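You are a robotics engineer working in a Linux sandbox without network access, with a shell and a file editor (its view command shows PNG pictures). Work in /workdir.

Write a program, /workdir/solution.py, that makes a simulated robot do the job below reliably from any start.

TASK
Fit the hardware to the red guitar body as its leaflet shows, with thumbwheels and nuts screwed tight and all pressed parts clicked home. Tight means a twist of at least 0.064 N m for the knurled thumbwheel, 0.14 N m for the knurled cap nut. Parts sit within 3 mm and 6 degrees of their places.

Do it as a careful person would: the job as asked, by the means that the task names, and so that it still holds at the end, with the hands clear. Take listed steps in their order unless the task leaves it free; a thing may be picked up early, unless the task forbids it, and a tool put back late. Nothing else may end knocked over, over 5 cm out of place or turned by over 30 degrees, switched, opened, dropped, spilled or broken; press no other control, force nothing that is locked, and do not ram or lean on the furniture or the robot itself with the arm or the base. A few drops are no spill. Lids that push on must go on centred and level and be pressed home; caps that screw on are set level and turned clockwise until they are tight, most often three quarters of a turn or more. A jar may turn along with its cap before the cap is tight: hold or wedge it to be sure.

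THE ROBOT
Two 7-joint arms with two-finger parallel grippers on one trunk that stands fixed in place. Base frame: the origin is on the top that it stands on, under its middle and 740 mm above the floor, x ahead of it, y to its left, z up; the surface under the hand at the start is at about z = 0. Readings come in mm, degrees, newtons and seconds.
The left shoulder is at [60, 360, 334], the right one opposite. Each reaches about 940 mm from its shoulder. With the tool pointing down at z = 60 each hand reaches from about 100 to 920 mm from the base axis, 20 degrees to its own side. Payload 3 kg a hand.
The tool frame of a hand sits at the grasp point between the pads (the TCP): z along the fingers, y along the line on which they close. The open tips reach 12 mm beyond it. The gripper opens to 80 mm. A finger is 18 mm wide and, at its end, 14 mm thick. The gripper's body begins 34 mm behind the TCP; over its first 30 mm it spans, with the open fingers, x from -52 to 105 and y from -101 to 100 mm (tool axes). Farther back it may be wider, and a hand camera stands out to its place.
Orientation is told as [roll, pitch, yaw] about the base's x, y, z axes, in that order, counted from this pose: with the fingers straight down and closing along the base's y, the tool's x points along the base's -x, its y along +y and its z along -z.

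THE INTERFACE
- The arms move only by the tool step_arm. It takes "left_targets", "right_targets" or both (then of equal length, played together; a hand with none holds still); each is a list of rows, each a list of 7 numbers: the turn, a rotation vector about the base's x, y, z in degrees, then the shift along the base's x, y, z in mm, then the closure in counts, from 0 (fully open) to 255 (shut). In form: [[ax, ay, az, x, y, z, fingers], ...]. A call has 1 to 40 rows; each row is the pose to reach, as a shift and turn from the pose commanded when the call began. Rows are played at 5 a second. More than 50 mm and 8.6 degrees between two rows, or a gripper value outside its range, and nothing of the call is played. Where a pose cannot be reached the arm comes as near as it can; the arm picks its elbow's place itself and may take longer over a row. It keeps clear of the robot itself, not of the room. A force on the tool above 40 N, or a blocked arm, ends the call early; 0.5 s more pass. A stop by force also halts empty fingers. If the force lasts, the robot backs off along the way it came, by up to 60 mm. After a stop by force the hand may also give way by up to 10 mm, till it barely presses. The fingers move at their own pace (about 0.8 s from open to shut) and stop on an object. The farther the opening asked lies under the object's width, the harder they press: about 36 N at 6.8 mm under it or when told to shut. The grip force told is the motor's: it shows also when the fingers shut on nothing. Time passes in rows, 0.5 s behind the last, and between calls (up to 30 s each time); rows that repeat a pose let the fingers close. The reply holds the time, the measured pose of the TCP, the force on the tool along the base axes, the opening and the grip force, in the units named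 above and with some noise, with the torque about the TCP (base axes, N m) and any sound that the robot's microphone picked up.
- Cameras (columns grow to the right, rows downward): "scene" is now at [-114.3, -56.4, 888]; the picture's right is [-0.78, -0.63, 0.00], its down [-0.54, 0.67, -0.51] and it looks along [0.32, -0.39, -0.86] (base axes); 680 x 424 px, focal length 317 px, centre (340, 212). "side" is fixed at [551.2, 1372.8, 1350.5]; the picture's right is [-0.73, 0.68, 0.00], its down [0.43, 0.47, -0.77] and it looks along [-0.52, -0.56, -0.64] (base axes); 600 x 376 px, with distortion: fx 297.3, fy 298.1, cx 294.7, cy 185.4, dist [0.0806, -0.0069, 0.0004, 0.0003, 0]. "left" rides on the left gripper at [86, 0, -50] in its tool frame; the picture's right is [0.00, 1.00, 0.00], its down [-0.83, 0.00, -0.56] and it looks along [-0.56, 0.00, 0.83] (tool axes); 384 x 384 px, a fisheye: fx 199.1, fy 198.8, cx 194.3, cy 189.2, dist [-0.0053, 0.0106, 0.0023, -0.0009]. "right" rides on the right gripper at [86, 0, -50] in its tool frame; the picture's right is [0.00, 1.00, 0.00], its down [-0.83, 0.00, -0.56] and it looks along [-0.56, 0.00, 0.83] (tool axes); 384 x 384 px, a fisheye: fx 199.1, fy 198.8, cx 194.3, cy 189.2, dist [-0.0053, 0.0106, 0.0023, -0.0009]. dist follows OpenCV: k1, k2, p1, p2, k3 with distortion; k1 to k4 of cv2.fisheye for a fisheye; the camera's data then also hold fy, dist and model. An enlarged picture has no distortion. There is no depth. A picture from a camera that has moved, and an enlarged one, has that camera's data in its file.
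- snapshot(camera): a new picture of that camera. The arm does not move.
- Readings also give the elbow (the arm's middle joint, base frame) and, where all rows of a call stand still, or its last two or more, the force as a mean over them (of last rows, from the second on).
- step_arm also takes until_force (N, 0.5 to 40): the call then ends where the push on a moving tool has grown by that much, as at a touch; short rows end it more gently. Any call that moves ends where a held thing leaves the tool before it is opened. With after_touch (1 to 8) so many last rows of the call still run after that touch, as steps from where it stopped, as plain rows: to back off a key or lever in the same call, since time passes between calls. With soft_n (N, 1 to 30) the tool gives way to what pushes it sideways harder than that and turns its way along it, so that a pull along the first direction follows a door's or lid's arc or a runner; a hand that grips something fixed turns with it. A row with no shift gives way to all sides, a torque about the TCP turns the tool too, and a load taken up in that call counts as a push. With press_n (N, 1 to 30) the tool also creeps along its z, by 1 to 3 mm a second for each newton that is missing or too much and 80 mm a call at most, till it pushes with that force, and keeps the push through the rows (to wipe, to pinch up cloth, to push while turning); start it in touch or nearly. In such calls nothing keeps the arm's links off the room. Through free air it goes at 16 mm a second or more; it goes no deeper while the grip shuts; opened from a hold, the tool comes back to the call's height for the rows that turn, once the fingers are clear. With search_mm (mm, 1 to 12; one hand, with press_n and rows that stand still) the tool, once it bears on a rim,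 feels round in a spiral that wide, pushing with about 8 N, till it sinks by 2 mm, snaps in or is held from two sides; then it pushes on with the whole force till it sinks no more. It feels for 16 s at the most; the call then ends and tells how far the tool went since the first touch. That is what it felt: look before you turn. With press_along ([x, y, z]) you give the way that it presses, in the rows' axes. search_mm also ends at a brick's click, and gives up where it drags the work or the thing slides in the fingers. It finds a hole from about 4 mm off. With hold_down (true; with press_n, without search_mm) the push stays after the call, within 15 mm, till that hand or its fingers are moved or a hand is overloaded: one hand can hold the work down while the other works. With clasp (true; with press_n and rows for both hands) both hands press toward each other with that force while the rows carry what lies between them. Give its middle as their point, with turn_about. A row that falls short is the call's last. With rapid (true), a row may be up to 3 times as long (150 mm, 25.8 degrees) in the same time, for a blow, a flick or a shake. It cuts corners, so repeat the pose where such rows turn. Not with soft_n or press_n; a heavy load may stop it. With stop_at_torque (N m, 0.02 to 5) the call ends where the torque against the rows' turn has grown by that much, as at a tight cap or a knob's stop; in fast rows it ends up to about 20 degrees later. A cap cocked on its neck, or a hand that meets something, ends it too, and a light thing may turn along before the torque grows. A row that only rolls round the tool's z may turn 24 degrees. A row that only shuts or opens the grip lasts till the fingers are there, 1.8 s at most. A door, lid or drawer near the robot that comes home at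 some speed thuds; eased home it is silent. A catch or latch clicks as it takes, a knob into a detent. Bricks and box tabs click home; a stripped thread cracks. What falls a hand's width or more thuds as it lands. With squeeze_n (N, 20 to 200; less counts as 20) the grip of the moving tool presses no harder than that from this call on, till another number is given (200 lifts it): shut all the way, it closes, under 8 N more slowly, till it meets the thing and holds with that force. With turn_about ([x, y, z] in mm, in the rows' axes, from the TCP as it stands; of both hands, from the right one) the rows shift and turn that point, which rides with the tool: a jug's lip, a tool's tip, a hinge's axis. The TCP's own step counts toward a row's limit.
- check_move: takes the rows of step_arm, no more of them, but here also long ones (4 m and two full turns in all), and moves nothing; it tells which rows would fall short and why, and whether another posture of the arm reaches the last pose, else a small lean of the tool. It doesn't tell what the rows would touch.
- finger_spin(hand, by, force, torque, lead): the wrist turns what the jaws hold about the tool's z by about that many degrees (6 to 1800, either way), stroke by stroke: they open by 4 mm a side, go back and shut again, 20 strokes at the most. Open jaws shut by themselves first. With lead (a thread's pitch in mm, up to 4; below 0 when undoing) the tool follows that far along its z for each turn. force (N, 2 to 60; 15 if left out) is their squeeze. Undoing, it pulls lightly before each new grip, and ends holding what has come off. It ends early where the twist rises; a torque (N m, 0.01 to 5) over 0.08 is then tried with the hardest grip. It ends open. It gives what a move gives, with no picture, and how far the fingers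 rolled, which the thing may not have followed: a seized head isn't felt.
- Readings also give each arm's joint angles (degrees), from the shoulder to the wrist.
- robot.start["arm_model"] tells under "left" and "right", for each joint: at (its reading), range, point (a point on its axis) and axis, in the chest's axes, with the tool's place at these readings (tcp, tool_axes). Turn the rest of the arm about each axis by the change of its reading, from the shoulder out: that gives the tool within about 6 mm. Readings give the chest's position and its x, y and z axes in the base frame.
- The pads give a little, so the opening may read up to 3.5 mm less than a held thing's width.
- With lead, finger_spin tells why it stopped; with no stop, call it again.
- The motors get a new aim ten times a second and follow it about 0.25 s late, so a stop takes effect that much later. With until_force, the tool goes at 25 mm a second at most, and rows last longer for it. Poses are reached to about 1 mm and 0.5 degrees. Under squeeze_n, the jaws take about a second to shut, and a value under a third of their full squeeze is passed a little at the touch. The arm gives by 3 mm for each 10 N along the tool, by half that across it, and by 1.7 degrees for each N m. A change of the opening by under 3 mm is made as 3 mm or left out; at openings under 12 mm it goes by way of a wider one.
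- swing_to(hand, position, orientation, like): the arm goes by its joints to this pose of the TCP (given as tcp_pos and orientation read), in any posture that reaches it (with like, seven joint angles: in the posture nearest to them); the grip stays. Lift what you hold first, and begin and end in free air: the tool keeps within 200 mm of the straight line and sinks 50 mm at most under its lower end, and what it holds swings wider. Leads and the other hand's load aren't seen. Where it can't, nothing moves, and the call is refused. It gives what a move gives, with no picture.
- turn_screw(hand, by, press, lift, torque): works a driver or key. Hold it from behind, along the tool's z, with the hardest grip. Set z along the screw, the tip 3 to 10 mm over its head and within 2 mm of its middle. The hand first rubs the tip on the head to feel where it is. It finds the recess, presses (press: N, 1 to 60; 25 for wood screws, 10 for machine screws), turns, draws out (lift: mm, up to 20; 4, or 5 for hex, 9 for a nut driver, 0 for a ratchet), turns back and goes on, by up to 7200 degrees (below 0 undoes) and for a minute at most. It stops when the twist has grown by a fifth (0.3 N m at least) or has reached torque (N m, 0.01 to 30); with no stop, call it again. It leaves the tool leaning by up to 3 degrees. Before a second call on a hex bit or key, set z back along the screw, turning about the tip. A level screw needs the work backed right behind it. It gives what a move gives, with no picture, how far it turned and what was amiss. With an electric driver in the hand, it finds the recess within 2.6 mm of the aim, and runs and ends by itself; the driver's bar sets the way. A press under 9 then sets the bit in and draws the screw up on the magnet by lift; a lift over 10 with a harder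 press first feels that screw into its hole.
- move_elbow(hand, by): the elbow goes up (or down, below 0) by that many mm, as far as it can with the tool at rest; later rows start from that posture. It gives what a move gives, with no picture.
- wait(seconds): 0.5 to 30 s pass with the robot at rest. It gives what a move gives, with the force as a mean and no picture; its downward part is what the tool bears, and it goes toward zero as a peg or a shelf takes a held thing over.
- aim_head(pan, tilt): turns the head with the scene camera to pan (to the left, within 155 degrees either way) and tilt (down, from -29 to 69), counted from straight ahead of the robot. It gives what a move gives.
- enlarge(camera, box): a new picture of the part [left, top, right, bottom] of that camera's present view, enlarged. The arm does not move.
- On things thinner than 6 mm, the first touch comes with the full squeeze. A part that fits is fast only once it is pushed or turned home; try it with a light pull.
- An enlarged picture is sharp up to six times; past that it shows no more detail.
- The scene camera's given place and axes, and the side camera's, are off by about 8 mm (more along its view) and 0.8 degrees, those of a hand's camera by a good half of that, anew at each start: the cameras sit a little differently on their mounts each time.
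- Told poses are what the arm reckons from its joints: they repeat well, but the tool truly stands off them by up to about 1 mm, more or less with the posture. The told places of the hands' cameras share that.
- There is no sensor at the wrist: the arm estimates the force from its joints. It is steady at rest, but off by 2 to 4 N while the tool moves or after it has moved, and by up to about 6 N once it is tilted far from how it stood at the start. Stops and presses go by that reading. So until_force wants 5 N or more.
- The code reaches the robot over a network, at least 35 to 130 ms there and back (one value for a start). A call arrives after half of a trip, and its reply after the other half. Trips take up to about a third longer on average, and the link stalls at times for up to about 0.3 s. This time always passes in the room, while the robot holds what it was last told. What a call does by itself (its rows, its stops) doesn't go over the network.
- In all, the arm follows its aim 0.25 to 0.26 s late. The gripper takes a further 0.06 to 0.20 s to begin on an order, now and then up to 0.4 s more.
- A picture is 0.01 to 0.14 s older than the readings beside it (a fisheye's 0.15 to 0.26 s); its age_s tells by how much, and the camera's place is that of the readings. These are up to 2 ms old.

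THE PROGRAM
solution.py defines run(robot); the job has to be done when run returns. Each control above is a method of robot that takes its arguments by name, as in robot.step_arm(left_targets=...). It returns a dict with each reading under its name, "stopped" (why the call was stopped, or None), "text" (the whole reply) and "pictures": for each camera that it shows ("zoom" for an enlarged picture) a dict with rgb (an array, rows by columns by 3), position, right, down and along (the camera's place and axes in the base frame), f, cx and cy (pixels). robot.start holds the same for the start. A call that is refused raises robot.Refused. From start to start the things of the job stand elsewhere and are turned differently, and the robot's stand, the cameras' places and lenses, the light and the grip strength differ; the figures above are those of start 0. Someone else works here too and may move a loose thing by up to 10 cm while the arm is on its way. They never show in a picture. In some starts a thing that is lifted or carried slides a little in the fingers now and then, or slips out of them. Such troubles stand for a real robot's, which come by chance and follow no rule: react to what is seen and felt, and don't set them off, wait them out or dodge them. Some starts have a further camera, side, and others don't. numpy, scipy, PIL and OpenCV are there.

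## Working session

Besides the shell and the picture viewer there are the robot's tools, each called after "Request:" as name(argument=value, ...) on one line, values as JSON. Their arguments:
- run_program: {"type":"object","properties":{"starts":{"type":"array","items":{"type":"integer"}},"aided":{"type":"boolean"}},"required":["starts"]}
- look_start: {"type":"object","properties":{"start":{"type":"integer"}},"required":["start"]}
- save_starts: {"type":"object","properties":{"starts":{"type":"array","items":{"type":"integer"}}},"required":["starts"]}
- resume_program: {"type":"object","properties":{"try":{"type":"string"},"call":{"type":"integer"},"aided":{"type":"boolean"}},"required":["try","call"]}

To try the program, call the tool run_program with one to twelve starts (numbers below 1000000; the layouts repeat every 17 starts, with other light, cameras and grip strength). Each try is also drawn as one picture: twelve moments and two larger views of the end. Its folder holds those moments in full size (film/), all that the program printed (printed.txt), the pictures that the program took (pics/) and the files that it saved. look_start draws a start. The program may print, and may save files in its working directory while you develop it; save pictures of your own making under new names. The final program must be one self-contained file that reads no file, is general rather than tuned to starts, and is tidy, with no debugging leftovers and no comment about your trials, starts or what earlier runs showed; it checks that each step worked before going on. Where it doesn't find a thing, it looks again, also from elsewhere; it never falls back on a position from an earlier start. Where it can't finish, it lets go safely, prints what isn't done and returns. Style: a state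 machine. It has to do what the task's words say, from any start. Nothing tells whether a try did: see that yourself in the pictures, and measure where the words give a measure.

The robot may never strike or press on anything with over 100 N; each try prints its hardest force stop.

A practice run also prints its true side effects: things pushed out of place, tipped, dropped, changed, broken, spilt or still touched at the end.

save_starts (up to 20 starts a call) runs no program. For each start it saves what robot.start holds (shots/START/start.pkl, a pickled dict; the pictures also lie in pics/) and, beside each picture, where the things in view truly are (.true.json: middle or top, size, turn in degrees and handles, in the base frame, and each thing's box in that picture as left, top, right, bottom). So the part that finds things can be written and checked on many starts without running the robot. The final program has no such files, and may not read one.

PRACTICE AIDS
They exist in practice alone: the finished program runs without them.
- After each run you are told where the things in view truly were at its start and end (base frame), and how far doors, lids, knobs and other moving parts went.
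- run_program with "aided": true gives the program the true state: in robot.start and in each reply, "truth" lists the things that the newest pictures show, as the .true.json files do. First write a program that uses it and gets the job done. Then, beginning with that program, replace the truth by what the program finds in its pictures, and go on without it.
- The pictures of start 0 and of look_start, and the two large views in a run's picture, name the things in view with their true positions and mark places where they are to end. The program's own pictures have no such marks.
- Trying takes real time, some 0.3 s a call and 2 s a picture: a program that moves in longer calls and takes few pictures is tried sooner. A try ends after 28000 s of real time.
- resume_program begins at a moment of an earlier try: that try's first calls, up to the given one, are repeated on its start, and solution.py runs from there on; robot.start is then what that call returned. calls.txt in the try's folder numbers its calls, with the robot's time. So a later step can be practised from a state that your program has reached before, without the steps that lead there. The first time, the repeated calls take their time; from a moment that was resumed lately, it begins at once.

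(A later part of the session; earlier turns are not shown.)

```bash
cd /workdir && cat src/25_parts.py src/30_room.py
```

```text
# ---------------------------------------------------------------------------------- the kit

# The guitar's frame lies on its top, in the middle of the bridge pickup's cavity, with y toward the neck.
GUITAR_TOP = 50.0
GUITAR_OUTLINE = np.array([
    (-122, -150), (-94, -163), (-52, -174), (-8, -179), (48, -176), (106, -156), (120, -145), (141, -120), (151, -88),
    (150, -56), (138, -20), (112, 24), (106, 49), (106, 77), (118, 112), (124, 164), (113, 198), (99, 219), (83, 226),
    (67, 221), (59, 202), (56, 176), (44, 164), (36, 178), (28, 184), (-28, 184), (-36, 176), (-43, 152), (-52, 147),
    (-60, 150), (-76, 171), (-88, 180), (-100, 178), (-114, 162), (-121, 130), (-111, 62), (-112, 36), (-120, 10),
    (-144, -34), (-152, -74), (-145, -115)], float)
GUITAR_CAVITIES = [patch(0, 0, 71.4, 39.4, 0), patch(0, 88, 71.4, 39.4, 0), patch(-78, 78, 27.9, 49.9, 0),
                   patch(-92, -66, 26.9, 141.6, 0), disc(88, 147, 17.4, 0), disc(-42, -142.8, 14.3, 0)]
GUITAR_FIXTURES = Shape(
    [block for x in (-1, 1) for block in (disc(37 * x, -44, 11, 0, 3.2), disc(37 * x, -44, 4, 3.2, 21),
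                                          disc(41 * x, -90, 6, 0, 23.3), disc(41 * x, 0, 3, 0, 5.6),
                                          disc(41 * x, 88, 3, 0, 5.6), disc(-92, -66 + 78.5 * x, 3, 0, 3.5))]
    + [block for x, y in ((-65.7, 120), (-64.9, 39)) for block in (disc(x, y, 13, 0, 5), disc(x, y, 3.5, 5, 10))]
    + [disc(x, y, 23, -50, top) for x, y, top in ((-122, 54, -15), (117, 63, -15), (0, -195, -15), (0, 198, -26))])
GUARD_OUTLINE = (
    (51.3, 17.9), (48.9, 22.1), (45.3, 25.1), (41.2, 26.9), (34.9, 27.8), (26.5, 27.1), (3.5, 23.5), (-22.1, 21.9),
    (-29.3, 20.8), (-35.7, 18.7), (-40.9, 15.2), (-44.5, 10.9), (-47.3, 6.2), (-49.8, 0.6), (-51.9, -6.2),
    (-53.4, -12.8), (-53.3, -17.5), (-51.6, -21.1), (-47.9, -23.6), (-40.4, -25.3), (-30, -25.9), (3.7, -25.3),
    (33.2, -27.7), (42, -27.2), (47.8, -25.2), (52.2, -20.1), (54.3, -12.8), (54.7, -5.1), (54.4, 3.2), (53, 12.7))
POTS = (-57, -19, 19, 57)
SADDLES = np.arange(-2.5, 3)


@dataclass
class Grip:
    """Two faces of a part that the pads can take, `width` apart; on a round part their `length` is 0.

    To fit the part, the fingertips go to the height `tips`, up to `near` mm from the faces' middle.
    A grip without that height serves only to move the part.
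    """
    width: float
    length: float
    foot: float
    top: float
    tips: float = None
    near: float = 0.0
    frame: np.ndarray = field(default_factory=pose)

    @cached_property
    def face(self):
        """Points midway between the two faces."""
        return np.array([(x, 0, z) for x in np.linspace(-0.5, 0.5, 1 + int(self.length / 3)) * self.length
                         for z in np.linspace(self.foot, self.top, 5)])


# Colours as they differ from the mat's, on the scale of View.tones: lightness, red over green, green over blue.
STEEL, BLACK, GOLD, CREAM = (0.5, 0.21, -0.05), (-0.4, 0.16, -0.08), (0.1, 0.38, 0.56), (0.5, 0.23, 0.02)
WHITE, NAVY, ORANGE, GLARE = (0.7, 0.2, -0.12), (-0.2, 0.02, -0.28), (-0.1, 0.63, 0.84), (0.6, 0.15, 0.1)


@dataclass(eq=False)
class Kind:
    """A kind of part. It looks the same after each turn by `symmetry` degrees; 0 stands for a round part."""
    name: str
    colour: tuple
    shape: Shape
    symmetry: int
    grips: list
    rest: float = 0.0

    def turns(self, step=10):
        return range(0, 360, self.symmetry or step)

    @property
    def height(self):
        return max(block.top for block in self.shape.blocks)

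    @property
    def body(self):
        return max(self.shape.blocks, key=lambda block: block.length * block.width)

    @cached_property
    def probes(self):
        """Points on the part that have its colour."""
        rim, normals = self.body.outline()
        return at_height(rim - min(2.2, self.body.width / 12) * normals, self.body.top)

    @property
    def radius(self):
        return self.body.length / 2

    def distance(self, points):
        """Room to the side of the part or, counted threefold, above it."""
        return np.maximum(self.body.distance(points), 3 * (points[..., 2] - self.height))


def holes(spacing, diameter, z, y=0.0):
    return [disc(side * spacing / 2, y, diameter, z) for side in (-1, 1)]


def pickup(name, colour):
    poles = [disc(x, y, 4.6, 20.6) for x in (-25, 25) for y in (-9, 9)]
    return Kind(name, colour, Shape([Block(0, 0, 70, 38, 2, 0, 19.6)], poles), 180,
                [Grip(38, 66, 0, 19.6, 13.5, 10), Grip(70, 34, 0, 19.6, frame=pose(yaw=90))])


TAILPIECE = Kind("tailpiece", GOLD, Shape([Block(0, 0, 102, 19.2, 9.6, 0, 13)], holes(82, 6.5, 13)), 180,
                 [Grip(19, 82, 0, 13, 2, 12)])
THUMBWHEEL = Kind("thumbwheel", STEEL, Shape([disc(0, 0, 21, 0, 7)], [disc(0, 0, 5.4, 7)]), 0, [Grip(21, 0, 0, 7, 1.5)])
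BRIDGE = Kind("bridge", STEEL, Shape(
    [Block(0, 0, 88.4, 15.2, 7.6, 0, 11)] + [Block(10.4 * k, -0.7 * k, 8.5, 4, 0, 14.4, 14.5) for k in SADDLES],
    holes(74, 4.7, 11) + [patch(10.4 * k, 0, 9.2, 11.5, 11) for k in SADDLES]), 180, [Grip(15, 73, 0, 11, 2, 9)])
CAP_NUT = Kind("cap nut", GOLD, Shape([disc(0, 0, 17.4, 0, 13.4)]), 0, [Grip(17.5, 0, 0, 13.4, 3)])
BATTERY = Kind("battery", NAVY, Shape([Block(-1.75, 0, 45, 26, 2, 0, 16.6)], [patch(13.35, 0, 10.8, 22.6, 17)]), 360,
               [Grip(26.5, 42, 0, 17, 11, 6), Grip(48.5, 25, 0, 17, frame=pose(yaw=90))])
BLACK_PICKUP, GOLD_PICKUP = pickup("black pickup", BLACK), pickup("gold pickup", GOLD)
PICKGUARD = Kind("pickguard", WHITE,
                 Shape([Plate(0, 0, 106, 50, 15, 0, 3, np.array(GUARD_OUTLINE))], holes(81, 4.3, 3, -13)), 360,
                 [Grip(48, 6, -3, 3, -2.5, frame=pose(-16, -1.7, yaw=2))], rest=14)
RING = Kind("pickup ring", CREAM,
            Shape([Block(0, 0, 92, 48, 3, 0, 7)], holes(82, 3.7, 7) + [patch(0, 0, 71.5, 39.4, 7)]), 180,
            [Grip(4.3, 20, 0, 7, 3, frame=pose(y=side * 21.85)) for side in (1, -1)], rest=14)
SWITCH = Kind("toggle switch", CREAM,
              Shape([disc(0, 0, 16, 0, 14), disc(0, 0, 32, 14, 16), disc(0, 0, 15, 16, 25), disc(0, 0, 4, 25, 36)]), 0,
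              [Grip(15.5, 0, 16, 25, 17), Grip(4, 0, 25, 36)])
JACK = Kind("output jack", GOLD,
            Shape([disc(0, 0, 13, 0, 14), disc(0, 0, 30, 14, 16), disc(0, 0, 15.7, 16, 25.2)], [disc(0, 0, 5.6, 25.2)]), 0,
            [Grip(16, 0, 16, 25.2, 17)])
PANEL = Kind("control panel", STEEL, Shape(
    [Block(0, 0, 170.6, 34.4, 17.2, 12, 14.2)] + [block for x in POTS for block in (
        disc(x, 0, 23, 0, 12), disc(x, 0, 11.5, 14.2, 16.7), disc(x, 0, 5.3, 16.7, 29.5))], holes(157, 3.4, 14.2)), 180,
    [Grip(43.3, 0, 16.7, 29.5, 17.5, frame=pose(yaw=90)), Grip(34, 90, 4, 14.2)])
SWITCH_CAP = Kind("switch cap", ORANGE, Shape([disc(0, 0, 10.7, 0, 12.5)], [disc(0, 0, 5, 18)]), 0,
                  [Grip(10.7, 0, 0, 12.5, 4)], rest=22)
KNOB = Kind("knob", BLACK, Shape([disc(0, 0, 19.6, 0, 14)], [disc(0, 0, 12.2, 18.2)]), 0, [Grip(20, 0, 0, 14, 4)])


@dataclass(eq=False)
class Part:
    """A part that has been seen, with its pose in the base frame."""
    kind: Kind
    pose: np.ndarray
    score: float = 0.0
    fitted: bool = False


@dataclass(eq=False)
class Seat:
    """A part's place in the guitar's frame, and how the part goes in.

    Counted from the seated height, the part meets its posts or its hole at `entry` and first rests at `catch`.
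    It is screwed down to `torque`, or it snaps home under the fingertips at `press`: their x, y, yaw and opening.
    """
    step: int
    kind: Kind
    pose: np.ndarray
    entry: float
    catch: float = 0.0
    torque: float = 0.0
    press: tuple = None
    needs: Kind = None
    part: Part = None
    setbacks: int = 0


def leaflet():
    """The seats in the order of the leaflet's steps."""
    middle = (0, 0, 0, 0)
    return [Seat(2, TAILPIECE, pose(0, -90), 23.3),
            *(Seat(2, THUMBWHEEL, pose(x, -44, 3.2), 17.8, 3.3, torque=0.09) for x in (37, -37)),
            Seat(3, BRIDGE, pose(0, -44, 10.2), 10.8, needs=THUMBWHEEL),
            *(Seat(3, CAP_NUT, pose(x, -90, 13), 10.3, 6.4, torque=0.19, needs=TAILPIECE) for x in (41, -41)),
            Seat(4, BATTERY, pose(-78, 78, -15.6, yaw=-90), 15.6, 5.3),
            Seat(4, BLACK_PICKUP, pose(0, 0, -11), 11),
            Seat(4, GOLD_PICKUP, pose(0, 88, -11), 11),
            Seat(5, PICKGUARD, pose(-78.3, 79.4, 5, yaw=90.55), 5, 1.8, press=(0, -13, 90, 74), needs=BATTERY),
            Seat(5, RING, pose(0, 0), 8.6, 5.8, press=(0, 0, 90, 74), needs=BLACK_PICKUP),
            Seat(5, RING, pose(0, 88), 8.6, 5.8, press=(0, 0, 90, 74), needs=GOLD_PICKUP),
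            Seat(6, SWITCH, pose(88, 147, -14), 14, 1.5, press=middle),
            Seat(6, JACK, pose(-42, -142.8, -14), 14, 1.5, press=middle),
            Seat(6, PANEL, pose(-92, -66, -12, yaw=90), 12, 1.2, press=(0, 0, 90, 30)),
            Seat(7, SWITCH_CAP, pose(88, 147, 11), 12, 2, press=middle, needs=SWITCH),
            *(Seat(7, KNOB, pose(-92, -66 + y, 4.7), 12.8, 1.6, press=middle, needs=PANEL) for y in POTS)]


# ---------------------------------------------------------------------------------- the room

class Room:
    """The workstation round the guitar: its walls, its two leaflets and all that lies on the bench."""

    BENCH_EDGE = -55
    WALL_AHEAD, WALL_RIGHT = 366, -454                     # in the guitar's frame
    LEAFLETS = ((165, -189, 233, 55, 345), (79, 499, 1050, 0, 320))   # front, from y, to y, foot, top

    def __init__(self):
        self.guitar = None
        self.parts = []
        self.clutter = []
        self.arm_feet = []
        self.failed_grasps = []

    def distance(self, points):
        """Distance from the walls, the leaflets on their stands and the robot's camera mast."""
        d = np.hypot(points[..., 0] + 15, points[..., 1]) - 65
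        if self.guitar is None:
            return d
        x, y, z = np.moveaxis(carry(inverse(self.guitar), points) + (0, 0, GUITAR_TOP), -1, 0)
        d = np.minimum(d, np.minimum(self.WALL_AHEAD - x, y - self.WALL_RIGHT))
        for front, first, last, foot, top in self.LEAFLETS:
            before, beside = (front - x) * 0.866 + (z - foot) * 0.5, np.maximum(first - y, y - last)
            sheet = np.maximum(np.maximum(before, np.maximum(foot - z, z - top)), beside + np.clip(-before - 12, 0, 60))
            d = np.minimum(d, np.minimum(sheet, np.maximum(np.maximum(front - x, beside - 9), z - foot - 3)))
        return d

    def from_feet(self, points):
        """Distance from the space round the arms' feet that the robot keeps its hands out of."""
        x, y = (points[..., axis, None] - np.array(self.arm_feet)[:, axis] for axis in (0, 1))
        return np.maximum(np.hypot(x, y) - 104.5, x - 100.5).min(-1)

    def is_free(self, grid, floor, foot_radius=75):
        """Which cells of a plan lie where a part can stand at that height: on the guitar's top, or off it."""
        outline = carry(self.guitar, at_height(GUITAR_OUTLINE, 0))[:, 1::-1] - grid[0, 0, 1::-1]
        cell = grid[1, 0, 0] - grid[0, 0, 0]
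        guitar = cv2.fillPoly(np.zeros(grid.shape[:2], np.uint8), [np.round(outline / cell).astype(np.int32)], 1)
        free = (guitar == (floor >= GUITAR_TOP)) & (self.distance(grid) > 0) & (grid[..., 0] > self.BENCH_EDGE)
        for x, y in self.arm_feet:
            free &= np.hypot(grid[..., 0] - x, grid[..., 1] - y) > foot_radius
        for peg in GUITAR_FIXTURES.blocks[-4:]:
            free &= peg.distance(carry(inverse(self.guitar), grid)) > 3
        return free

    def solids(self, without=None):
        """The corner points of every known solid on the bench."""
        yield carry(self.guitar, at_height(GUITAR_OUTLINE, 0))
        yield from self.clutter
        for shape, T in [(GUITAR_FIXTURES, self.guitar)] + [(p.kind.shape, p.pose) for p in self.parts if p is not without]:
            for block, rim, _ in shape.outlines[:len(shape.blocks)]:
                yield carry(T, at_height(rim, block.top))


class Relief:
    """The heights round a place on the bench, and how far a hand keeps from them."""

    SIZE = 560

    def __init__(self, room, centre, without=None, cell=0.5):
        self.room, self.cell, self.corner = room, cell, centre[:2] - self.SIZE * cell / 2
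        heights = np.zeros((self.SIZE, self.SIZE), np.float32)
        for solid in sorted(room.solids(without), key=lambda solid: solid[:, 2].max()):
            cv2.fillPoly(heights, [np.round((solid[:, 1::-1] - self.corner[::-1]) / self.cell).astype(np.int32)],
                         np.ceil(2 * solid[:, 2].max() - 0.1) / 2)
        self.levels = []
        for level in np.unique(heights[heights > 0]):
            solid = (heights >= level).astype(np.uint8)
            outside, inside = (cv2.distanceTransform(mask, cv2.DIST_L2, 5) for mask in (1 - solid, solid))
            self.levels.append((level, ((outside - inside) * self.cell).ravel()))

    def distance(self, points, floor=True):
        """Room to the side; room above counts threefold, since heights are known better."""
        cells = np.clip(np.round((points[..., :2] - self.corner) / self.cell).astype(int), 0, self.SIZE - 1)
        cells = cells[..., 0] * self.SIZE + cells[..., 1]
        d = np.minimum(self.room.distance(points), 8 * points[..., 2] - 3 if floor else np.inf)
        d = np.minimum(d, self.room.from_feet(points) + 20)
        for level, sideways in self.levels:
            d = np.minimum(d, np.maximum(sideways[cells], 3 * (points[..., 2] - level)))
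        return d

    def clearance(self, tools, gap, part=None):
        """How far a hand with this opening keeps from everything, for each of a stack of tool poses.

        Of a part that it is to take, only the fingers may come near.
        """
        fingers, body = (carry(tools, points) for points in hand_skin(gap))
        gaps = [self.distance(fingers), self.distance(body), 4 * self.room.from_feet(body)]
        if part:
            gaps.append(part.kind.distance(carry(inverse(part.pose), body)))
        return np.concatenate(gaps, 1).min(1)
```

```bash
cd /workdir && cat src/40_view.py src/45_search.py
```

```text
# ---------------------------------------------------------------------------------- seeing

CAMERA = np.array([[0, -0.8269, -0.5623, 86.2], [1, 0, 0, 0], [0, -0.5623, 0.8269, -50.85], [0, 0, 0, 1]])


class View:
    """An undistorted picture of a hand camera. `error` holds that camera's mounting error and tilt."""

    def __init__(self, picture, error, gap):
        self.rgb, self.f = picture["rgb"], picture["f"]
        self.centre = np.array([picture["cx"], picture["cy"]])
        self.told = np.eye(4)
        self.told[:3] = np.transpose([picture[key] for key in ("right", "down", "along", "position")])
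        self.told[:3, :3] = Rotation.from_matrix(self.told[:3, :3]).as_matrix()
        self.correct(error)
        self.open = np.ones(self.rgb.shape[:2], np.uint8)
        for low, high in hand_boxes(gap)[np.r_[:2, -6:0]]:
            skin = carry(self.tool, box_skin(low - 0.7, high + 0.7, 30))
            ahead = skin[(skin - self.eye) @ self.camera[:3, 2] > 5]
            cv2.fillConvexPoly(self.open, cv2.convexHull(np.round(self.project(ahead)).astype(np.int32)), 0)
        self.open[:3] = self.open[-3:] = self.open[:, :3] = self.open[:, -3:] = 0

    def correct(self, error):
        level = self.told.copy()
        level[:3, :3] = twist((0, 0, 0, *error[6:]))[:3, :3] @ level[:3, :3]
        self.camera, self.tool = level @ twist(error[:6]), level @ inverse(CAMERA)
        self.eye = self.camera[:3, 3]

    def project(self, points):
        local = (points - self.eye) @ self.camera[:3, :3]
        return self.f * local[..., :2] / np.maximum(local[..., 2:], 1e-3) + self.centre

    def shows(self, points):
        """Whether points lie in the picture, and not behind the camera's own hand."""
        return self.sample(self.open, points)[..., 0] > 0

    def cover(self, outline):
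        """Takes what lies behind an outline out of the picture."""
        cv2.fillPoly(self.open, [np.round(self.project(outline).clip(-1e4, 1e4)).astype(np.int32)], 0)

    def scale(self, point):
        """Pixels for each mm at a point."""
        return self.f / np.linalg.norm(point - self.eye)

    @cached_property
    def tones(self):
        """The picture on a scale on which equal contrasts are equal steps, in light and in shadow."""
        return cv2.GaussianBlur(np.log(self.rgb.astype(np.float32) + 12), (0, 0), 1.0)

    @cached_property
    def grain(self):
        return edge_field(self.tones, 2.5)

    @cached_property
    def tints(self):
        """The picture's colours as they differ from those of the green mat near by."""
        tints = self.tones @ np.float32([[1 / 3, 1, 0], [1 / 3, -1, 1], [1 / 3, 0, -1]])
        mat = np.float32((tints[..., 1:2] < -0.025) & (tints[..., 2:] > 0.05)) * self.open[..., None]
        small = cv2.resize(np.dstack([tints * mat, mat]), None, fx=0.125, fy=0.125, interpolation=cv2.INTER_AREA)
        near = cv2.GaussianBlur(small, (0, 0), 3 * self.f / self.eye[2]) + 0.01 * small.mean((0, 1)) + 1e-9
        return tints - cv2.resize(near[..., :3] / near[..., 3:], self.open.shape[::-1])

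    def slide(self, point, z):
        """Moves a point along its line of sight to the height z."""
        return self.eye + (point - self.eye) * (z - self.eye[2]) / (point[2] - self.eye[2])

    def sample(self, image, points):
        return pick(image, self.project(points))

    def find_edges(self, image, points, tangents, reach, rising=False):
        """Searches across model edges for the image's edges: their pixels, normals and strengths."""
        pixels = self.project(points)
        along = unit(self.project(points + 0.1 * tangents) - pixels)
        across = np.c_[-along[:, 1], along[:, 0]]
        reach = max(2.5, reach * self.scale(points.mean(0)))
        steps = np.arange(-np.ceil(reach) - 1, np.ceil(reach) + 1.1, 0.5)
        lines = pixels[:, None] + steps[:, None] * across[:, None]
        profile = sum(pick(image, lines + side * along[:, None]) for side in (-1.5, 0, 1.5)) / 3
        slope, steps = profile[:, 4:] - profile[:, :-4], steps[2:-2]
        slope = slope[..., 0] if rising else np.linalg.norm(slope, axis=2)
        peaks = (slope[:, 1:-1] >= slope[:, :-2]) & (slope[:, 1:-1] > slope[:, 2:])
        best = 1 + np.argmax(peaks * slope[:, 1:-1] * np.exp(-0.5 * (steps[1:-1] / reach) ** 2), 1)
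        before, peak, after = (slope[np.arange(len(best)), best + k] for k in (-1, 0, 1))
        shift = steps[best] + np.clip(0.25 * (before - after) / np.minimum(before - 2 * peak + after, -1e-6), -0.5, 0.5)
        return pixels + shift[:, None] * across, across, peak * peaks.any(1) * self.shows(points)


def pick(image, pixels):
    """The image's values at these pixels, with the channels last."""
    grid = np.clip(pixels, -10, 5000).astype(np.float32).reshape(len(pixels), -1, 2)
    values = cv2.remap(image, grid[..., 0], grid[..., 1], cv2.INTER_LINEAR, borderMode=cv2.BORDER_REPLICATE)
    return values.reshape(*pixels.shape[:-1], -1)


def edge_field(tones, blur):
    """Two channels that hold each edge's direction as a doubled angle, with a length of about 1 on a clear edge."""
    gx, gy = (cv2.Sobel(tones, cv2.CV_32F, *order, scale=1 / 8) for order in ((1, 0), (0, 1)))
    xx, yy, xy = dot(gx, gx), dot(gy, gy), dot(gx, gy)
    energy = 0.5 * (xx + yy) + cv2.GaussianBlur(xx + yy, (0, 0), blur) * 0.7 + 0.0004
    return np.dstack([xx - yy, 2 * xy]) / energy[..., None]


def ground_grid(centre, half, cell, z):
    """A rectangle of level points round a centre; rows run along x, columns along y."""
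    axes = [middle + np.arange(-reach, reach + cell / 2, cell) for middle, reach in zip(centre, np.broadcast_to(half, 2))]
    return np.stack(np.meshgrid(*axes, [z], indexing="ij"), -1)[:, :, 0]


def redness(rgb):
    """A channel in which the lacquer stands out, whatever white glare lies on it."""
    return cv2.GaussianBlur(rgb.astype(np.float32) @ np.float32([1, -2, 1]), (0, 0), 1.0)


def spot_guitar(view):
    """The guitar's rough pose from its red top with the cavities in it, or None."""
    grid = ground_grid(view.slide(view.eye + view.camera[:3, 2], GUITAR_TOP), 520, 2, GUITAR_TOP)
    red = view.sample(redness(view.rgb) / (view.rgb.mean(2, dtype=np.float32) + 10), grid)[..., 0]
    red = (np.clip(red * 4, -1, 1) * view.shows(grid)).astype(np.float32)
    patch = ground_grid((0, 0), 240, 2, 0)
    best, found = 0.55, None
    for yaw in range(-20, 21, 2):
        body = np.zeros(patch.shape[:2], np.uint8)
        corners = carry(pose(yaw=yaw), at_height(GUITAR_OUTLINE, 0))[:, 1::-1]
        cv2.fillPoly(body, [np.round(corners / 2 + 120).astype(np.int32)], 1)
        local = carry(pose(yaw=-yaw), patch)
        top = body * np.all([cavity.distance(local) > 0 for cavity in GUITAR_CAVITIES], 0)
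        template = ((2.0 * top - 1) * cv2.dilate(body, np.ones((15, 15)))).astype(np.float32)
        match = cv2.filter2D(red, -1, template, borderType=cv2.BORDER_CONSTANT) / np.abs(template).sum()
        if match.max() > best:
            best, found = match.max(), pose(*grid[np.unravel_index(match.argmax(), match.shape)], yaw=yaw)
    return found


def fit_guitar(views, cavities, guitar, error, guitar_known=False):
    """Fits a camera's error, and the guitar's pose unless it is known, to the rims of the cavities."""
    points, normals = (np.vstack(part) for part in zip(*(cavity.outline(3) for cavity in cavities)))
    points, tangents = at_height(points, 0), at_height(normals[:, ::-1] * (-1, 1), 0)
    images = [redness(view.rgb) for view in views]
    spread = np.r_[[8] * 3, [1] * 3, 0.05, 0.05, 0.01, [0.01 if guitar_known else 100] * 3]

    def placed(values):
        for view in views:
            view.correct(values[:9])
        return guitar @ pose(*values[9:11], yaw=values[11])

    def misses(values):
        rim = carry(placed(values), points)
        return np.concatenate([dot(view.project(rim) - pixels, across)[strength > 6]
                               for view, (pixels, across, strength) in zip(views, seen)] + [values / spread])

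    values = np.r_[error, 0, 0, 0]
    for reach in (10, 8, 5, 3, 1.5, 0.8, 0.8):
        T = placed(values)
        seen = [view.find_edges(image, carry(T, points), tangents @ T[:3, :3].T, reach, rising=True)
                for view, image in zip(views, images)]
        result = least_squares(misses, values, loss="cauchy", f_scale=max(0.5, reach / 2))
        values = result.x
    shown = sum(view.shows(carry(T, points)).sum() for view in views)
    return placed(values), values[:9], (np.abs(result.fun[:-12]) < 1).sum() / max(shown, 100)


def edge_match(view, poses, points, tangents):
    """How well a picture's edges follow a shape's edges, for each of a stack of poses."""
    placed = carry(poses, points)
    pixels = view.project(placed)
    along = unit(view.project(carry(poses, points + 0.1 * tangents)) - pixels)
    doubled = np.stack([along[..., 1] ** 2 - along[..., 0] ** 2, -2 * along[..., 0] * along[..., 1]], -1)
    shown = pick(view.open, pixels)[..., 0]
    return (dot(pick(view.grain, pixels), doubled) * shown).sum(1) / np.maximum(shown.sum(1), 0.3 * len(points))


def offsets(**ranges):
    """A stack of small poses: a grid over the named coordinates."""
    return np.array([pose(**dict(zip(ranges, values))) for values in itertools.product(*ranges.values())])


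def best_pose(views, shape, poses):
    """Of a stack of poses, the one that suits the pictures best."""
    middle = inverse(poses[len(poses) // 2])
    return poses[np.argmax(sum(edge_match(view, poses, *shape.edges(carry(middle, view.eye))) for view in views))]


def fit_shape(views, shape, start, frame, spread, reaches=(1.2, 0.7, 0.4)):
    """Refines a shape's pose on the pictures' edges. `spread` is the expected shift and turn in the axes of `frame`."""
    spread, values = np.maximum(spread, 1e-3), np.zeros(6)

    def placed(values):
        return frame @ twist(values) @ inverse(frame) @ start

    def misses(values):
        T = placed(values)
        return np.concatenate([dot(view.project(carry(T, points)) - pixels, across) / view.scale(T[:3, 3]) * weight
                               for view, points, pixels, across, weight in seen] + [0.5 * values / spread])

    for reach in reaches:
        T, seen = placed(values), []
        for view in views:
            points, tangents = shape.edges(carry(inverse(T), view.eye))
            pixels, across, strength = view.find_edges(view.tones, carry(T, points), tangents @ T[:3, :3].T, reach)
            seen.append((view, points, pixels, across, np.sqrt(np.clip(strength / 0.25 - 0.15, 0, 1))))
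        values = least_squares(misses, values, loss="cauchy", f_scale=reach / 2, x_scale=spread, max_nfev=12).x
    return placed(values)


def agreement(view, shape, T):
    return edge_match(view, T[None], *shape.edges(carry(inverse(T), view.eye)))[0]


# ---------------------------------------------------------------------------------- finding parts

# Plain shapes match more easily by chance; glare dulls the edges of the gold pickup.
LEAST_SCORE = {TAILPIECE: 0.7, THUMBWHEEL: 0.7, CAP_NUT: 0.62, PICKGUARD: 0.8, RING: 0.65, GOLD_PICKUP: 0.37}


def colour_miss(tints, colour):
    """How far tints are from a colour; 1 is as far as the light usually takes it. Glare bleaches gold."""
    miss = np.linalg.norm((tints - np.float32(colour)) / np.float32((0.45, 0.1, 0.15)), axis=-1)
    return np.minimum(miss, 1.2 + 0.4 * colour_miss(tints, GLARE)) if colour is GOLD else miss


def draw_plan(views, grid):
    """The bench from above, in two channels of edges and three of tints. Steep views count most."""
    total, cell = np.zeros((*grid.shape[:2], 6), np.float32), grid[1, 0, 0] - grid[0, 0, 0]
    for view in views:
        cells = 8 * np.argwhere(view.shows(grid[::8, ::8]))
        if len(cells):
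            window = tuple(slice(max(low - 8, 0), high + 9) for low, high in zip(cells.min(0), cells.max(0)))
            pixels, blur = view.project(grid[window]), max(0.1, 0.5 * cell * view.f / view.eye[2] - 0.6)
            share = pick(cv2.erode(view.open, np.ones((3, 3))), pixels) * unit(view.eye - grid[window])[..., 2:] ** 8
            edges = edge_field(pick(cv2.GaussianBlur(view.tones, (0, 0), blur), pixels), 1.5)
            total[window] += share * np.dstack([edges, pick(view.tints, pixels), np.ones_like(share)])
    return total[..., :5] / (total[..., 5:] + 0.01)


@cache
def stencils(kind, cell):
    """For each turn of a part, the directions of its main edges and the places of its colour in a plan."""
    points, tangents = kind.shape.edges(np.array([0, 0, 1e4]))
    level = np.abs(points[:, 2] - kind.body.top - 1.5) < 3
    half, made = int(kind.radius * 1.2 / cell) + 3, []
    for yaw in np.arange(0, kind.symmetry or 1, 70 * cell / kind.radius):
        edge, inner = (np.round(carry(pose(yaw=yaw), spots) / cell).astype(int) + half
                       for spots in (points[level], kind.probes))
        x, y, _ = carry(pose(yaw=yaw), tangents[level]).T
        stencil = np.zeros((2 * half + 1, 2 * half + 1, 3), np.float32)
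        np.add.at(stencil[..., :2], (edge[:, 0], edge[:, 1]), np.c_[x * x - y * y, -2 * x * y] / len(x))
        np.add.at(stencil[..., 2], (inner[:, 0], inner[:, 1]), 0.5 / len(inner))
        made.append((yaw, stencil))
    return made


def likely_poses(kind, cell, grid, plan, free, count):
    """The poses, seen from above, at which a plan suits a part best."""
    layers = np.dstack([plan[..., :2], np.exp(-colour_miss(plan[..., 2:], kind.colour) ** 2 / 4)])
    layers = cv2.copyMakeBorder(layers, *[len(stencils(kind, cell)[0][1]) // 2] * 4, cv2.BORDER_CONSTANT)
    best, yaws = np.zeros(free.shape, np.float32), np.zeros(free.shape)
    for yaw, stencil in stencils(kind, cell):
        match = cv2.matchTemplate(layers, stencil, cv2.TM_CCORR) * free
        yaws[match > best], best = yaw, np.maximum(match, best)
    peaks = np.argwhere((best > 0.25) & (best == cv2.dilate(best, np.ones((9, 9)))))
    peaks = sorted(map(tuple, peaks), key=lambda peak: -best[peak])[:count]
    return [pose(*grid[peak][:2], yaw=yaws[peak]) for peak in peaks]


def colour_penalty(views, kind, T):
    """What a part's score loses if it has the wrong colour in every view."""
    misses = []
    for view in views:
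        spots = carry(T, kind.probes[~kind.shape.hides(kind.probes, carry(inverse(T), view.eye))])
        if len(spots) > 4 and view.shows(spots).sum() > 4:
            misses.append(colour_miss(np.median(view.sample(view.tints, spots)[view.shows(spots)], 0), kind.colour))
    return 0.2 * max(0, min(misses, default=9) - 0.9) ** 2


def examine(views, kind, T):
    """Refines a part's pose on the views that show it best, and scores it."""
    worth = [view.shows(carry(T, kind.probes)).mean() * unit(view.eye - T[:3, 3])[2] for view in views]
    views = [views[k] for k in np.argsort(worth)[:-4:-1] if worth[k] > 0.35]
    if colour_penalty(views, kind, T) > 1.5:
        return Part(kind, T)
    steps = np.arange(-3, 3.1)
    T = best_pose(views, kind.shape, T @ offsets(x=steps, y=steps, yaw=steps[::2] * 30 / kind.radius if kind.symmetry else [0]))
    T = fit_shape(views, kind.shape, T, T, (1.5, 1.5, 0.5, 0, 0, 2 * bool(kind.symmetry)), (1.5, 1.5))
    edges = np.sort([agreement(view, kind.shape, T) for view in views])[-2:].mean()
    return Part(kind, T, edges - colour_penalty(views, kind, T))


def find_parts(views, room, centre, half, wanted, floors=None):
    """Sightings in a rectangle of the bench, the surest first; `wanted` tells how many of each kind there may be."""
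    plans, found = {}, []
    for kind, count in wanted.items():
        for floor in floors or [kind.rest]:
            cell = 1.5 if not kind.symmetry else 2 if kind.body.width < 20 else 3
            z = 4 * round((floor + kind.body.top + 1) / 4)
            if (cell, z) not in plans:
                grid = ground_grid(centre, half, cell, z)
                plans[cell, z] = grid, draw_plan(views, grid), room.is_free(grid, floor)
            found += [examine(views, kind, raised(T, floor))
                      for T in likely_poses(kind, cell, *plans[cell, z], 2 * count + 2)]
    return sorted(found, key=lambda part: -part.score)


def overlap(a, b):
    """Whether two sightings claim the same spot."""
    def inside(a, b):
        return (b.kind.body.distance(carry(inverse(b.pose) @ a.pose, a.kind.probes)) < 0).mean()
    return max(inside(a, b), inside(b, a)) > 0.15


def sift(sightings, wanted):
    """The surest sightings that can all be true."""
    parts = []
    for part in sorted(sightings, key=lambda part: -part.score):
        if (part.score > LEAST_SCORE.get(part.kind, 0.45) and sum(other.kind is part.kind for other in parts) < wanted[part.kind]
                and not any(overlap(part, other) for other in parts)):
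            parts.append(part)
    return parts


def find_clutter(views, room, centre, half):
    """The outlines of what else stands on the bench. A stand ends just under the parts that rest on it."""
    grid = ground_grid(centre, half, 1.5, 12)
    tints = cv2.GaussianBlur(draw_plan(views, grid)[..., 2:], (0, 0), 1.5)
    free = room.is_free(grid, 0, foot_radius=150) & (room.distance(grid + 60 * UP) > 45) & (grid[..., 0] > 0)
    for part in room.parts:
        if not part.kind.rest:
            free &= part.kind.body.distance(carry(inverse(part.pose), grid)) > 4
    free = cv2.erode(free.astype(np.uint8), np.ones((7, 7)))
    things = cv2.morphologyEx(free * ((tints[..., 1] > 0.14) | (tints[..., 2] < -0.2)), cv2.MORPH_OPEN, np.ones((13, 13)))
    outlines = []
    for contour in cv2.findContours(things, cv2.RETR_EXTERNAL, cv2.CHAIN_APPROX_SIMPLE)[0]:
        columns, rows = cv2.convexHull(contour)[:, 0].T
        outline = grid[rows, columns, :2]
        rests = [part.kind.rest - 4.5 for part in room.parts
                 if cv2.pointPolygonTest(np.float32(outline), tuple(part.pose[:2, 3]), False) > 0]
        outlines.append(at_height(outline, min(rests, default=30)))
    return outlines
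```

```bash
cd /workdir && cat src/50_arm.py
```

```text
# ---------------------------------------------------------------------------------- the arms

class Arm:
    """Plans and makes the moves of one arm, and takes the pictures of its camera."""

    TRAVEL_FLOOR = 88        # all that travels stays above the guitar and what is fitted to it
    JOINT_COST = np.array([1, 1, 1, 1, 0.7, 0.5, 0.25])
    PARKED = {"right": (0, -45, 0, 95, 0, 90, 0), "left": (-62, -40, 0, 145, 0, 75, 0)}

    def __init__(self, robot, side, room):
        self.robot, self.side, self.room = robot, side, room
        self.kinematics = Kinematics(robot.start, side)
        self.foot = self.kinematics.shoulder[:2, 3]
        room.arm_feet.append(self.foot)
        self.lens = robot.start["pictures"][side]
        self.reply = robot.start
        self.error = np.zeros(9)
        self.calibrated = False
        self.other = None
        self.rest = self.joints      # how this arm stands while the other one works
        self.way = UP                # how the hand gets back up from where it works
        self.closure = 0
        self.settled = True
        self.snapped = False
        self.refused = []
        self.load = np.zeros((0, 3))
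        self.skin = np.vstack([box_skin(low, high, 30) for low, high in hand_boxes(80)[1:8]])
        self.random = np.random.default_rng(0)

    def read(self, name):
        return self.reply[f"{self.side}_{name}"]

    @property
    def tool(self):
        roll, pitch, yaw = self.read("orientation")
        return pose(*self.read("tcp_pos"), yaw=yaw, pitch=pitch, roll=roll) @ FINGERS_DOWN

    @property
    def joints(self):
        return np.array(self.read("joint angles"), float)

    # -- planning

    def bulk(self):
        """Centres and radii of balls that cover the arm and its hand at rest."""
        frames = self.kinematics.frames(self.rest)
        hand = carry(frames[0, -1], np.array([(0, -60, -60), (0, 60, -60), (60, 0, -55), (0, 0, -30)]))
        return np.r_[self.kinematics.balls(frames)[0], hand], np.r_[self.kinematics.BALLS[:, 4], [62] * 4]

    def clearance(self, q, travelling=True):
        """How far the arm keeps from the room, the other arm and itself, for each row of joint angles."""
        frames = self.kinematics.frames(q)
        balls, link, radius = self.kinematics.balls(frames), *self.kinematics.BALLS[:, [0, 4]].T
        hand = carry(frames[:, -1], np.r_[self.skin, self.load])
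        points = np.concatenate([balls[:, link > 1], hand], 1)
        radii = np.r_[radius[link > 1], np.zeros(hand.shape[1])]
        outer = np.r_[link[link > 1] > 5, np.ones(hand.shape[1], bool)]
        others, other_radii = self.other.bulk()
        links = radii > 0
        free = [(self.room.distance(points) - radii - np.where(outer, 3, 10) * links)[:, links | travelling].min(1),
                (points[..., 2] - radii - self.TRAVEL_FLOOR)[:, ~outer | travelling].min(1),
                ball_gap(points, radii, others[None], other_radii) - (22 if travelling else 8),
                ball_gap(points[:, outer], radii[outer], balls[:, link < 3], radius[link < 3]),
                ball_gap(balls[:, link == 5], radius[link == 5], balls[:, link < 3], radius[link < 3]) - 20]
        free += [np.linalg.norm((np.atleast_2d(q) - bad) * self.JOINT_COST, axis=1) - 8 for bad in self.refused]
        return np.min(free, 0)

    def plan(self, first, *onward):
        """The best posture at `first` from which the tool can go on through the other poses, and its cost."""
        postures = self.kinematics.postures(first, 3)
        q = postures = postures[np.abs(postures[:, 4]) < 115]
        if not len(q):
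            return None, np.inf
        free, slack = self.clearance(q), self.kinematics.room_to_limits(q)
        for T in onward:
            good = free > 3
            if not good.any():
                return None, np.inf
            postures, free, slack = postures[good], free[good], slack[good]
            q, reached = self.kinematics.follow(q[good], T)
            free = np.minimum(free, np.where(reached, self.clearance(q, travelling=False), -1))
            slack = np.minimum(slack, self.kinematics.room_to_limits(q))
        cost = (0.3 * np.linalg.norm((postures - self.joints) * self.JOINT_COST, axis=1)
                + 0.4 * np.abs(postures[:, [0, 2, 4]]).sum(1)
                + 8 * np.maximum(0, 12 - slack) + 2 * np.maximum(0, 30 - free))
        cost[(free <= 3) | (slack <= 2)] = np.inf
        return (postures[cost.argmin()], cost.min()) if np.isfinite(cost.min()) else (None, np.inf)

    def passable(self, a, b):
        """Whether the joints can go straight from a to b; ends that lie close to something may be left."""
        share = np.linspace(0, 1, 3 + int(np.abs((b - a) * self.JOINT_COST).max() / 2))[:, None]
        free = self.clearance(a + share * (b - a))
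        return (free >= np.minimum(8, min(free[0], free[-1]) - 1)).all()

    def route(self, goal):
        """Postures that lead to the goal: a tree is grown from each end until the two meet."""
        trees = [[[self.joints]], [[goal]]]
        low, high = self.kinematics.low + 6, self.kinematics.high - 6
        meeting = [trees[0][0], trees[1][0]]
        for attempt in range(4000):
            if meeting and self.passable(meeting[0][-1], meeting[1][-1]):
                return self.shorten(meeting[0] + meeting[1][::-1])
            share = self.random.random()
            aim = self.joints + share * (goal - self.joints) + self.random.normal(0, min(90, 12 + attempt / 3), 7)
            aim, meeting = np.clip(aim, low, high), None
            branch = self.nearest(trees[attempt % 2], aim)
            step = aim - branch[-1]
            new = branch[-1] + step * min(1, 45 / np.linalg.norm(step * self.JOINT_COST))
            if self.clearance(new)[0] > 8 and self.passable(branch[-1], new):
                trees[attempt % 2].append(branch + [new])
                meeting = [self.nearest(tree, new) for tree in trees]
        raise Setback(f"the {self.side} arm finds no way")

    def nearest(self, tree, q):
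        return tree[np.linalg.norm((np.array([branch[-1] for branch in tree]) - q) * self.JOINT_COST, axis=1).argmin()]

    def shorten(self, path):
        short = [path[0]]
        while len(path) > 1:
            far = next(k for k in range(len(path) - 1, 0, -1) if k == 1 or self.passable(path[0], path[k]))
            path = path[far:]
            short.append(path[0])
        return short

    # -- moving

    def call(self, name, **arguments):
        try:
            self.reply = getattr(self.robot, name)(**arguments)
        except self.robot.Refused as refusal:
            raise Setback(f"{name} was refused: {refusal}")
        self.settled = name == "wait"
        self.snapped |= "snap" in self.reply["text"].partition("heard")[2]
        return self.reply["stopped"]

    def settle(self):
        if not self.settled:
            self.call("wait", seconds=0.5)

    def swing(self, q):
        """One stage of a journey, in halves if need be; False if the robot will not take that posture."""
        T = self.kinematics.frames(q)[0, -1] @ FINGERS_DOWN
        angles = Rotation.from_matrix(T[:3, :3]).as_euler("xyz", degrees=True)
        try:
            stopped = self.call("swing_to", hand=self.side, position=T[:3, 3].tolist(), orientation=angles.tolist(),
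                                like=q.tolist())
        except Setback:
            if np.abs(q - self.joints).max() > 12:
                return self.swing((self.joints + q) / 2) and self.swing(q)
            self.refused.append(q)
            return False
        if stopped:
            raise Setback(f"the swing was stopped: {stopped}")
        return np.abs(self.joints - q).max() < 30

    def travel(self, goal):
        """Swings to a posture through free air, in stages short enough to stay on the checked path."""
        for _ in range(6):
            if self.clearance(goal)[0] < 0:
                break
            path, stages = self.route(goal), []
            for a, b in zip(path, path[1:]):
                stages += list(np.linspace(a, b, 2 + int(np.abs((b - a) * self.JOINT_COST).max() / 45))[1:])
            if all(self.swing(q) for q in stages):
                self.refused, self.way = [], UP
                return self.settle()
        raise Setback(f"the {self.side} arm cannot swing there")

    def go(self, *choices):
        """Travels to the first of these tool poses that the arm can take; False if there is none."""
        for T in choices:
            posture, _ = self.plan(T)
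            if posture is not None:
                self.travel(posture)
                return True
        return False

    def park(self):
        self.rest = np.array(self.PARKED[self.side], float)
        self.travel(self.rest)

    def rows(self, target, pace, start=None):
        start = self.tool if start is None else start
        step = np.r_[turn_between(start, target), target[:3, 3] - start[:3, 3]]
        count = int(np.ceil(max(np.linalg.norm(step[3:]) / pace, np.linalg.norm(step[:3]) / 7, 1)))
        return [[*(step * k / count).tolist(), self.closure] for k in range(1, count + 1)]

    def play(self, rows, **options):
        return self.call("step_arm", **{f"{self.side}_targets": rows}, **options)

    def move(self, target, pace=30, **options):
        """Moves the tool in a straight line at `pace` mm a row; returns why it stopped, if it did."""
        while True:
            rows = self.rows(target, pace)
            stopped = self.play(rows[:40], **options)
            if stopped or len(rows) <= 40:
                return stopped

    def glide(self, target, pace=30):
        """A straight move that has to get there untouched."""
        stopped = self.move(target, pace)
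        if stopped or np.linalg.norm(self.tool[:3, 3] - target[:3, 3]) > 12:
            raise Setback(f"the move fell short: {stopped or 'out of reach'}")

    def ease(self, target, pace=30, within=0.25):
        """Moves the tool to a pose and takes up what the motors fall short by."""
        for _ in range(4):
            self.settle()
            if (np.linalg.norm(self.tool[:3, 3] - target[:3, 3]) < 4 * within
                    and max(apart(self.tool, target), np.linalg.norm(turn_between(self.tool, target))) < within):
                break
            self.glide(target, pace)

    def rise(self, height):
        if self.tool[2, 3] < height:
            self.glide(pose(*(height - self.tool[2, 3]) * self.way) @ self.tool)

    def press(self, force, rows=8, **options):
        return self.play([[0, 0, 0, 0, 0, 0, self.closure]] * rows, press_n=force, **options)

    def relax(self):
        """Takes back the push that is left after a touch or a press."""
        self.settle()
        if self.read("ft_force")[2] > 6:
            self.move(raised(self.tool, 0.3 * (self.read("ft_force")[2] - 2)), pace=3)

    def set_gap(self, gap):
        self.closure = int(np.clip(round(255 * (1 - gap / 80)), 0, 255))
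        self.play([[0, 0, 0, 0, 0, 0, self.closure]])

    # -- looking

    def look(self, point, half):
        """A picture that reaches about `half` mm round a point."""
        self.settle()
        local = carry(inverse(self.tool @ CAMERA @ twist(self.error[:6])), np.array(point, float))
        corners = (local[:2] + half * np.linalg.norm(local) / local[2] * np.array([(-1, -1), (-1, 1), (1, -1), (1, 1)]))
        off_axis = np.linalg.norm(corners, axis=1, keepdims=True)
        pixels = self.lens["f"] * unit(corners) * np.arctan2(off_axis, local[2]) + (self.lens["cx"], self.lens["cy"])
        size = self.lens["rgb"].shape[0]
        side = int(np.clip(np.ptp(pixels, axis=0).mean(), size / 6, size))
        left, top = np.clip(np.round(pixels.mean(0) - side / 2), 0, size - side).astype(int).tolist()
        reply = self.robot.enlarge(camera=self.side, box=[left, top, left + side, top + side])
        return View(reply["pictures"]["zoom"], self.error, self.read("finger_gap"))

    def in_sight(self, q, point):
        """Whether the camera sees a point past the room and both arms."""
        frames = self.kinematics.frames(q)
        eye = (frames[0, -1] @ CAMERA)[:3, 3]
        ray = (eye + np.linspace(0.1, 0.9, 17)[:, None] * (point - eye))[None]
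        own = self.kinematics.BALLS[:, 0] < 5
        others, radii = self.other.bulk()
        return min(self.room.distance(ray).min() + 10, ball_gap(ray, np.zeros(17), others[None], radii)[0],
                   ball_gap(ray, np.zeros(17), self.kinematics.balls(frames)[:, own], self.kinematics.BALLS[own, 4])[0]) > 0

    def face(self, point, distance, yaws=range(-135, 181, 45), slants=(0, 15, 30, 45)):
        """Takes the camera to where it looks down on a point, as steeply as it can; False if it cannot."""
        point, best, chosen = np.array(point, float), np.inf, None
        for slant in slants:
            for yaw, bearing in itertools.product(yaws, range(0, 360, 45) if slant else [0]):
                if 4 * slant >= best:
                    break
                ray = pose(yaw=bearing, pitch=slant)[:3, 2]
                aim = twist((0, 0, 0, *(slant * np.cross(UP, ray) / max(np.hypot(*ray[:2]), 1e-9))))
                camera = aim @ pose(yaw=yaw, pitch=24) @ FINGERS_DOWN @ CAMERA
                camera[:3, 3] = point + distance * ray
                q, cost = self.plan(camera @ inverse(CAMERA))
                cost += 4 * slant
                if cost < best and self.in_sight(q, point):
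                    best, chosen = cost, q
        if chosen is not None:
            self.travel(chosen)
        return chosen is not None


def ball_gap(points, radii, centres, centre_radii):
    """The least gap between two sets of balls, for each row."""
    square = dot(points, points)[:, :, None] + dot(centres, centres)[:, None] - 2 * points @ np.swapaxes(centres, 1, 2)
    return (np.sqrt(np.maximum(square, 0)) - radii[:, None] - centre_radii).min((1, 2))
```

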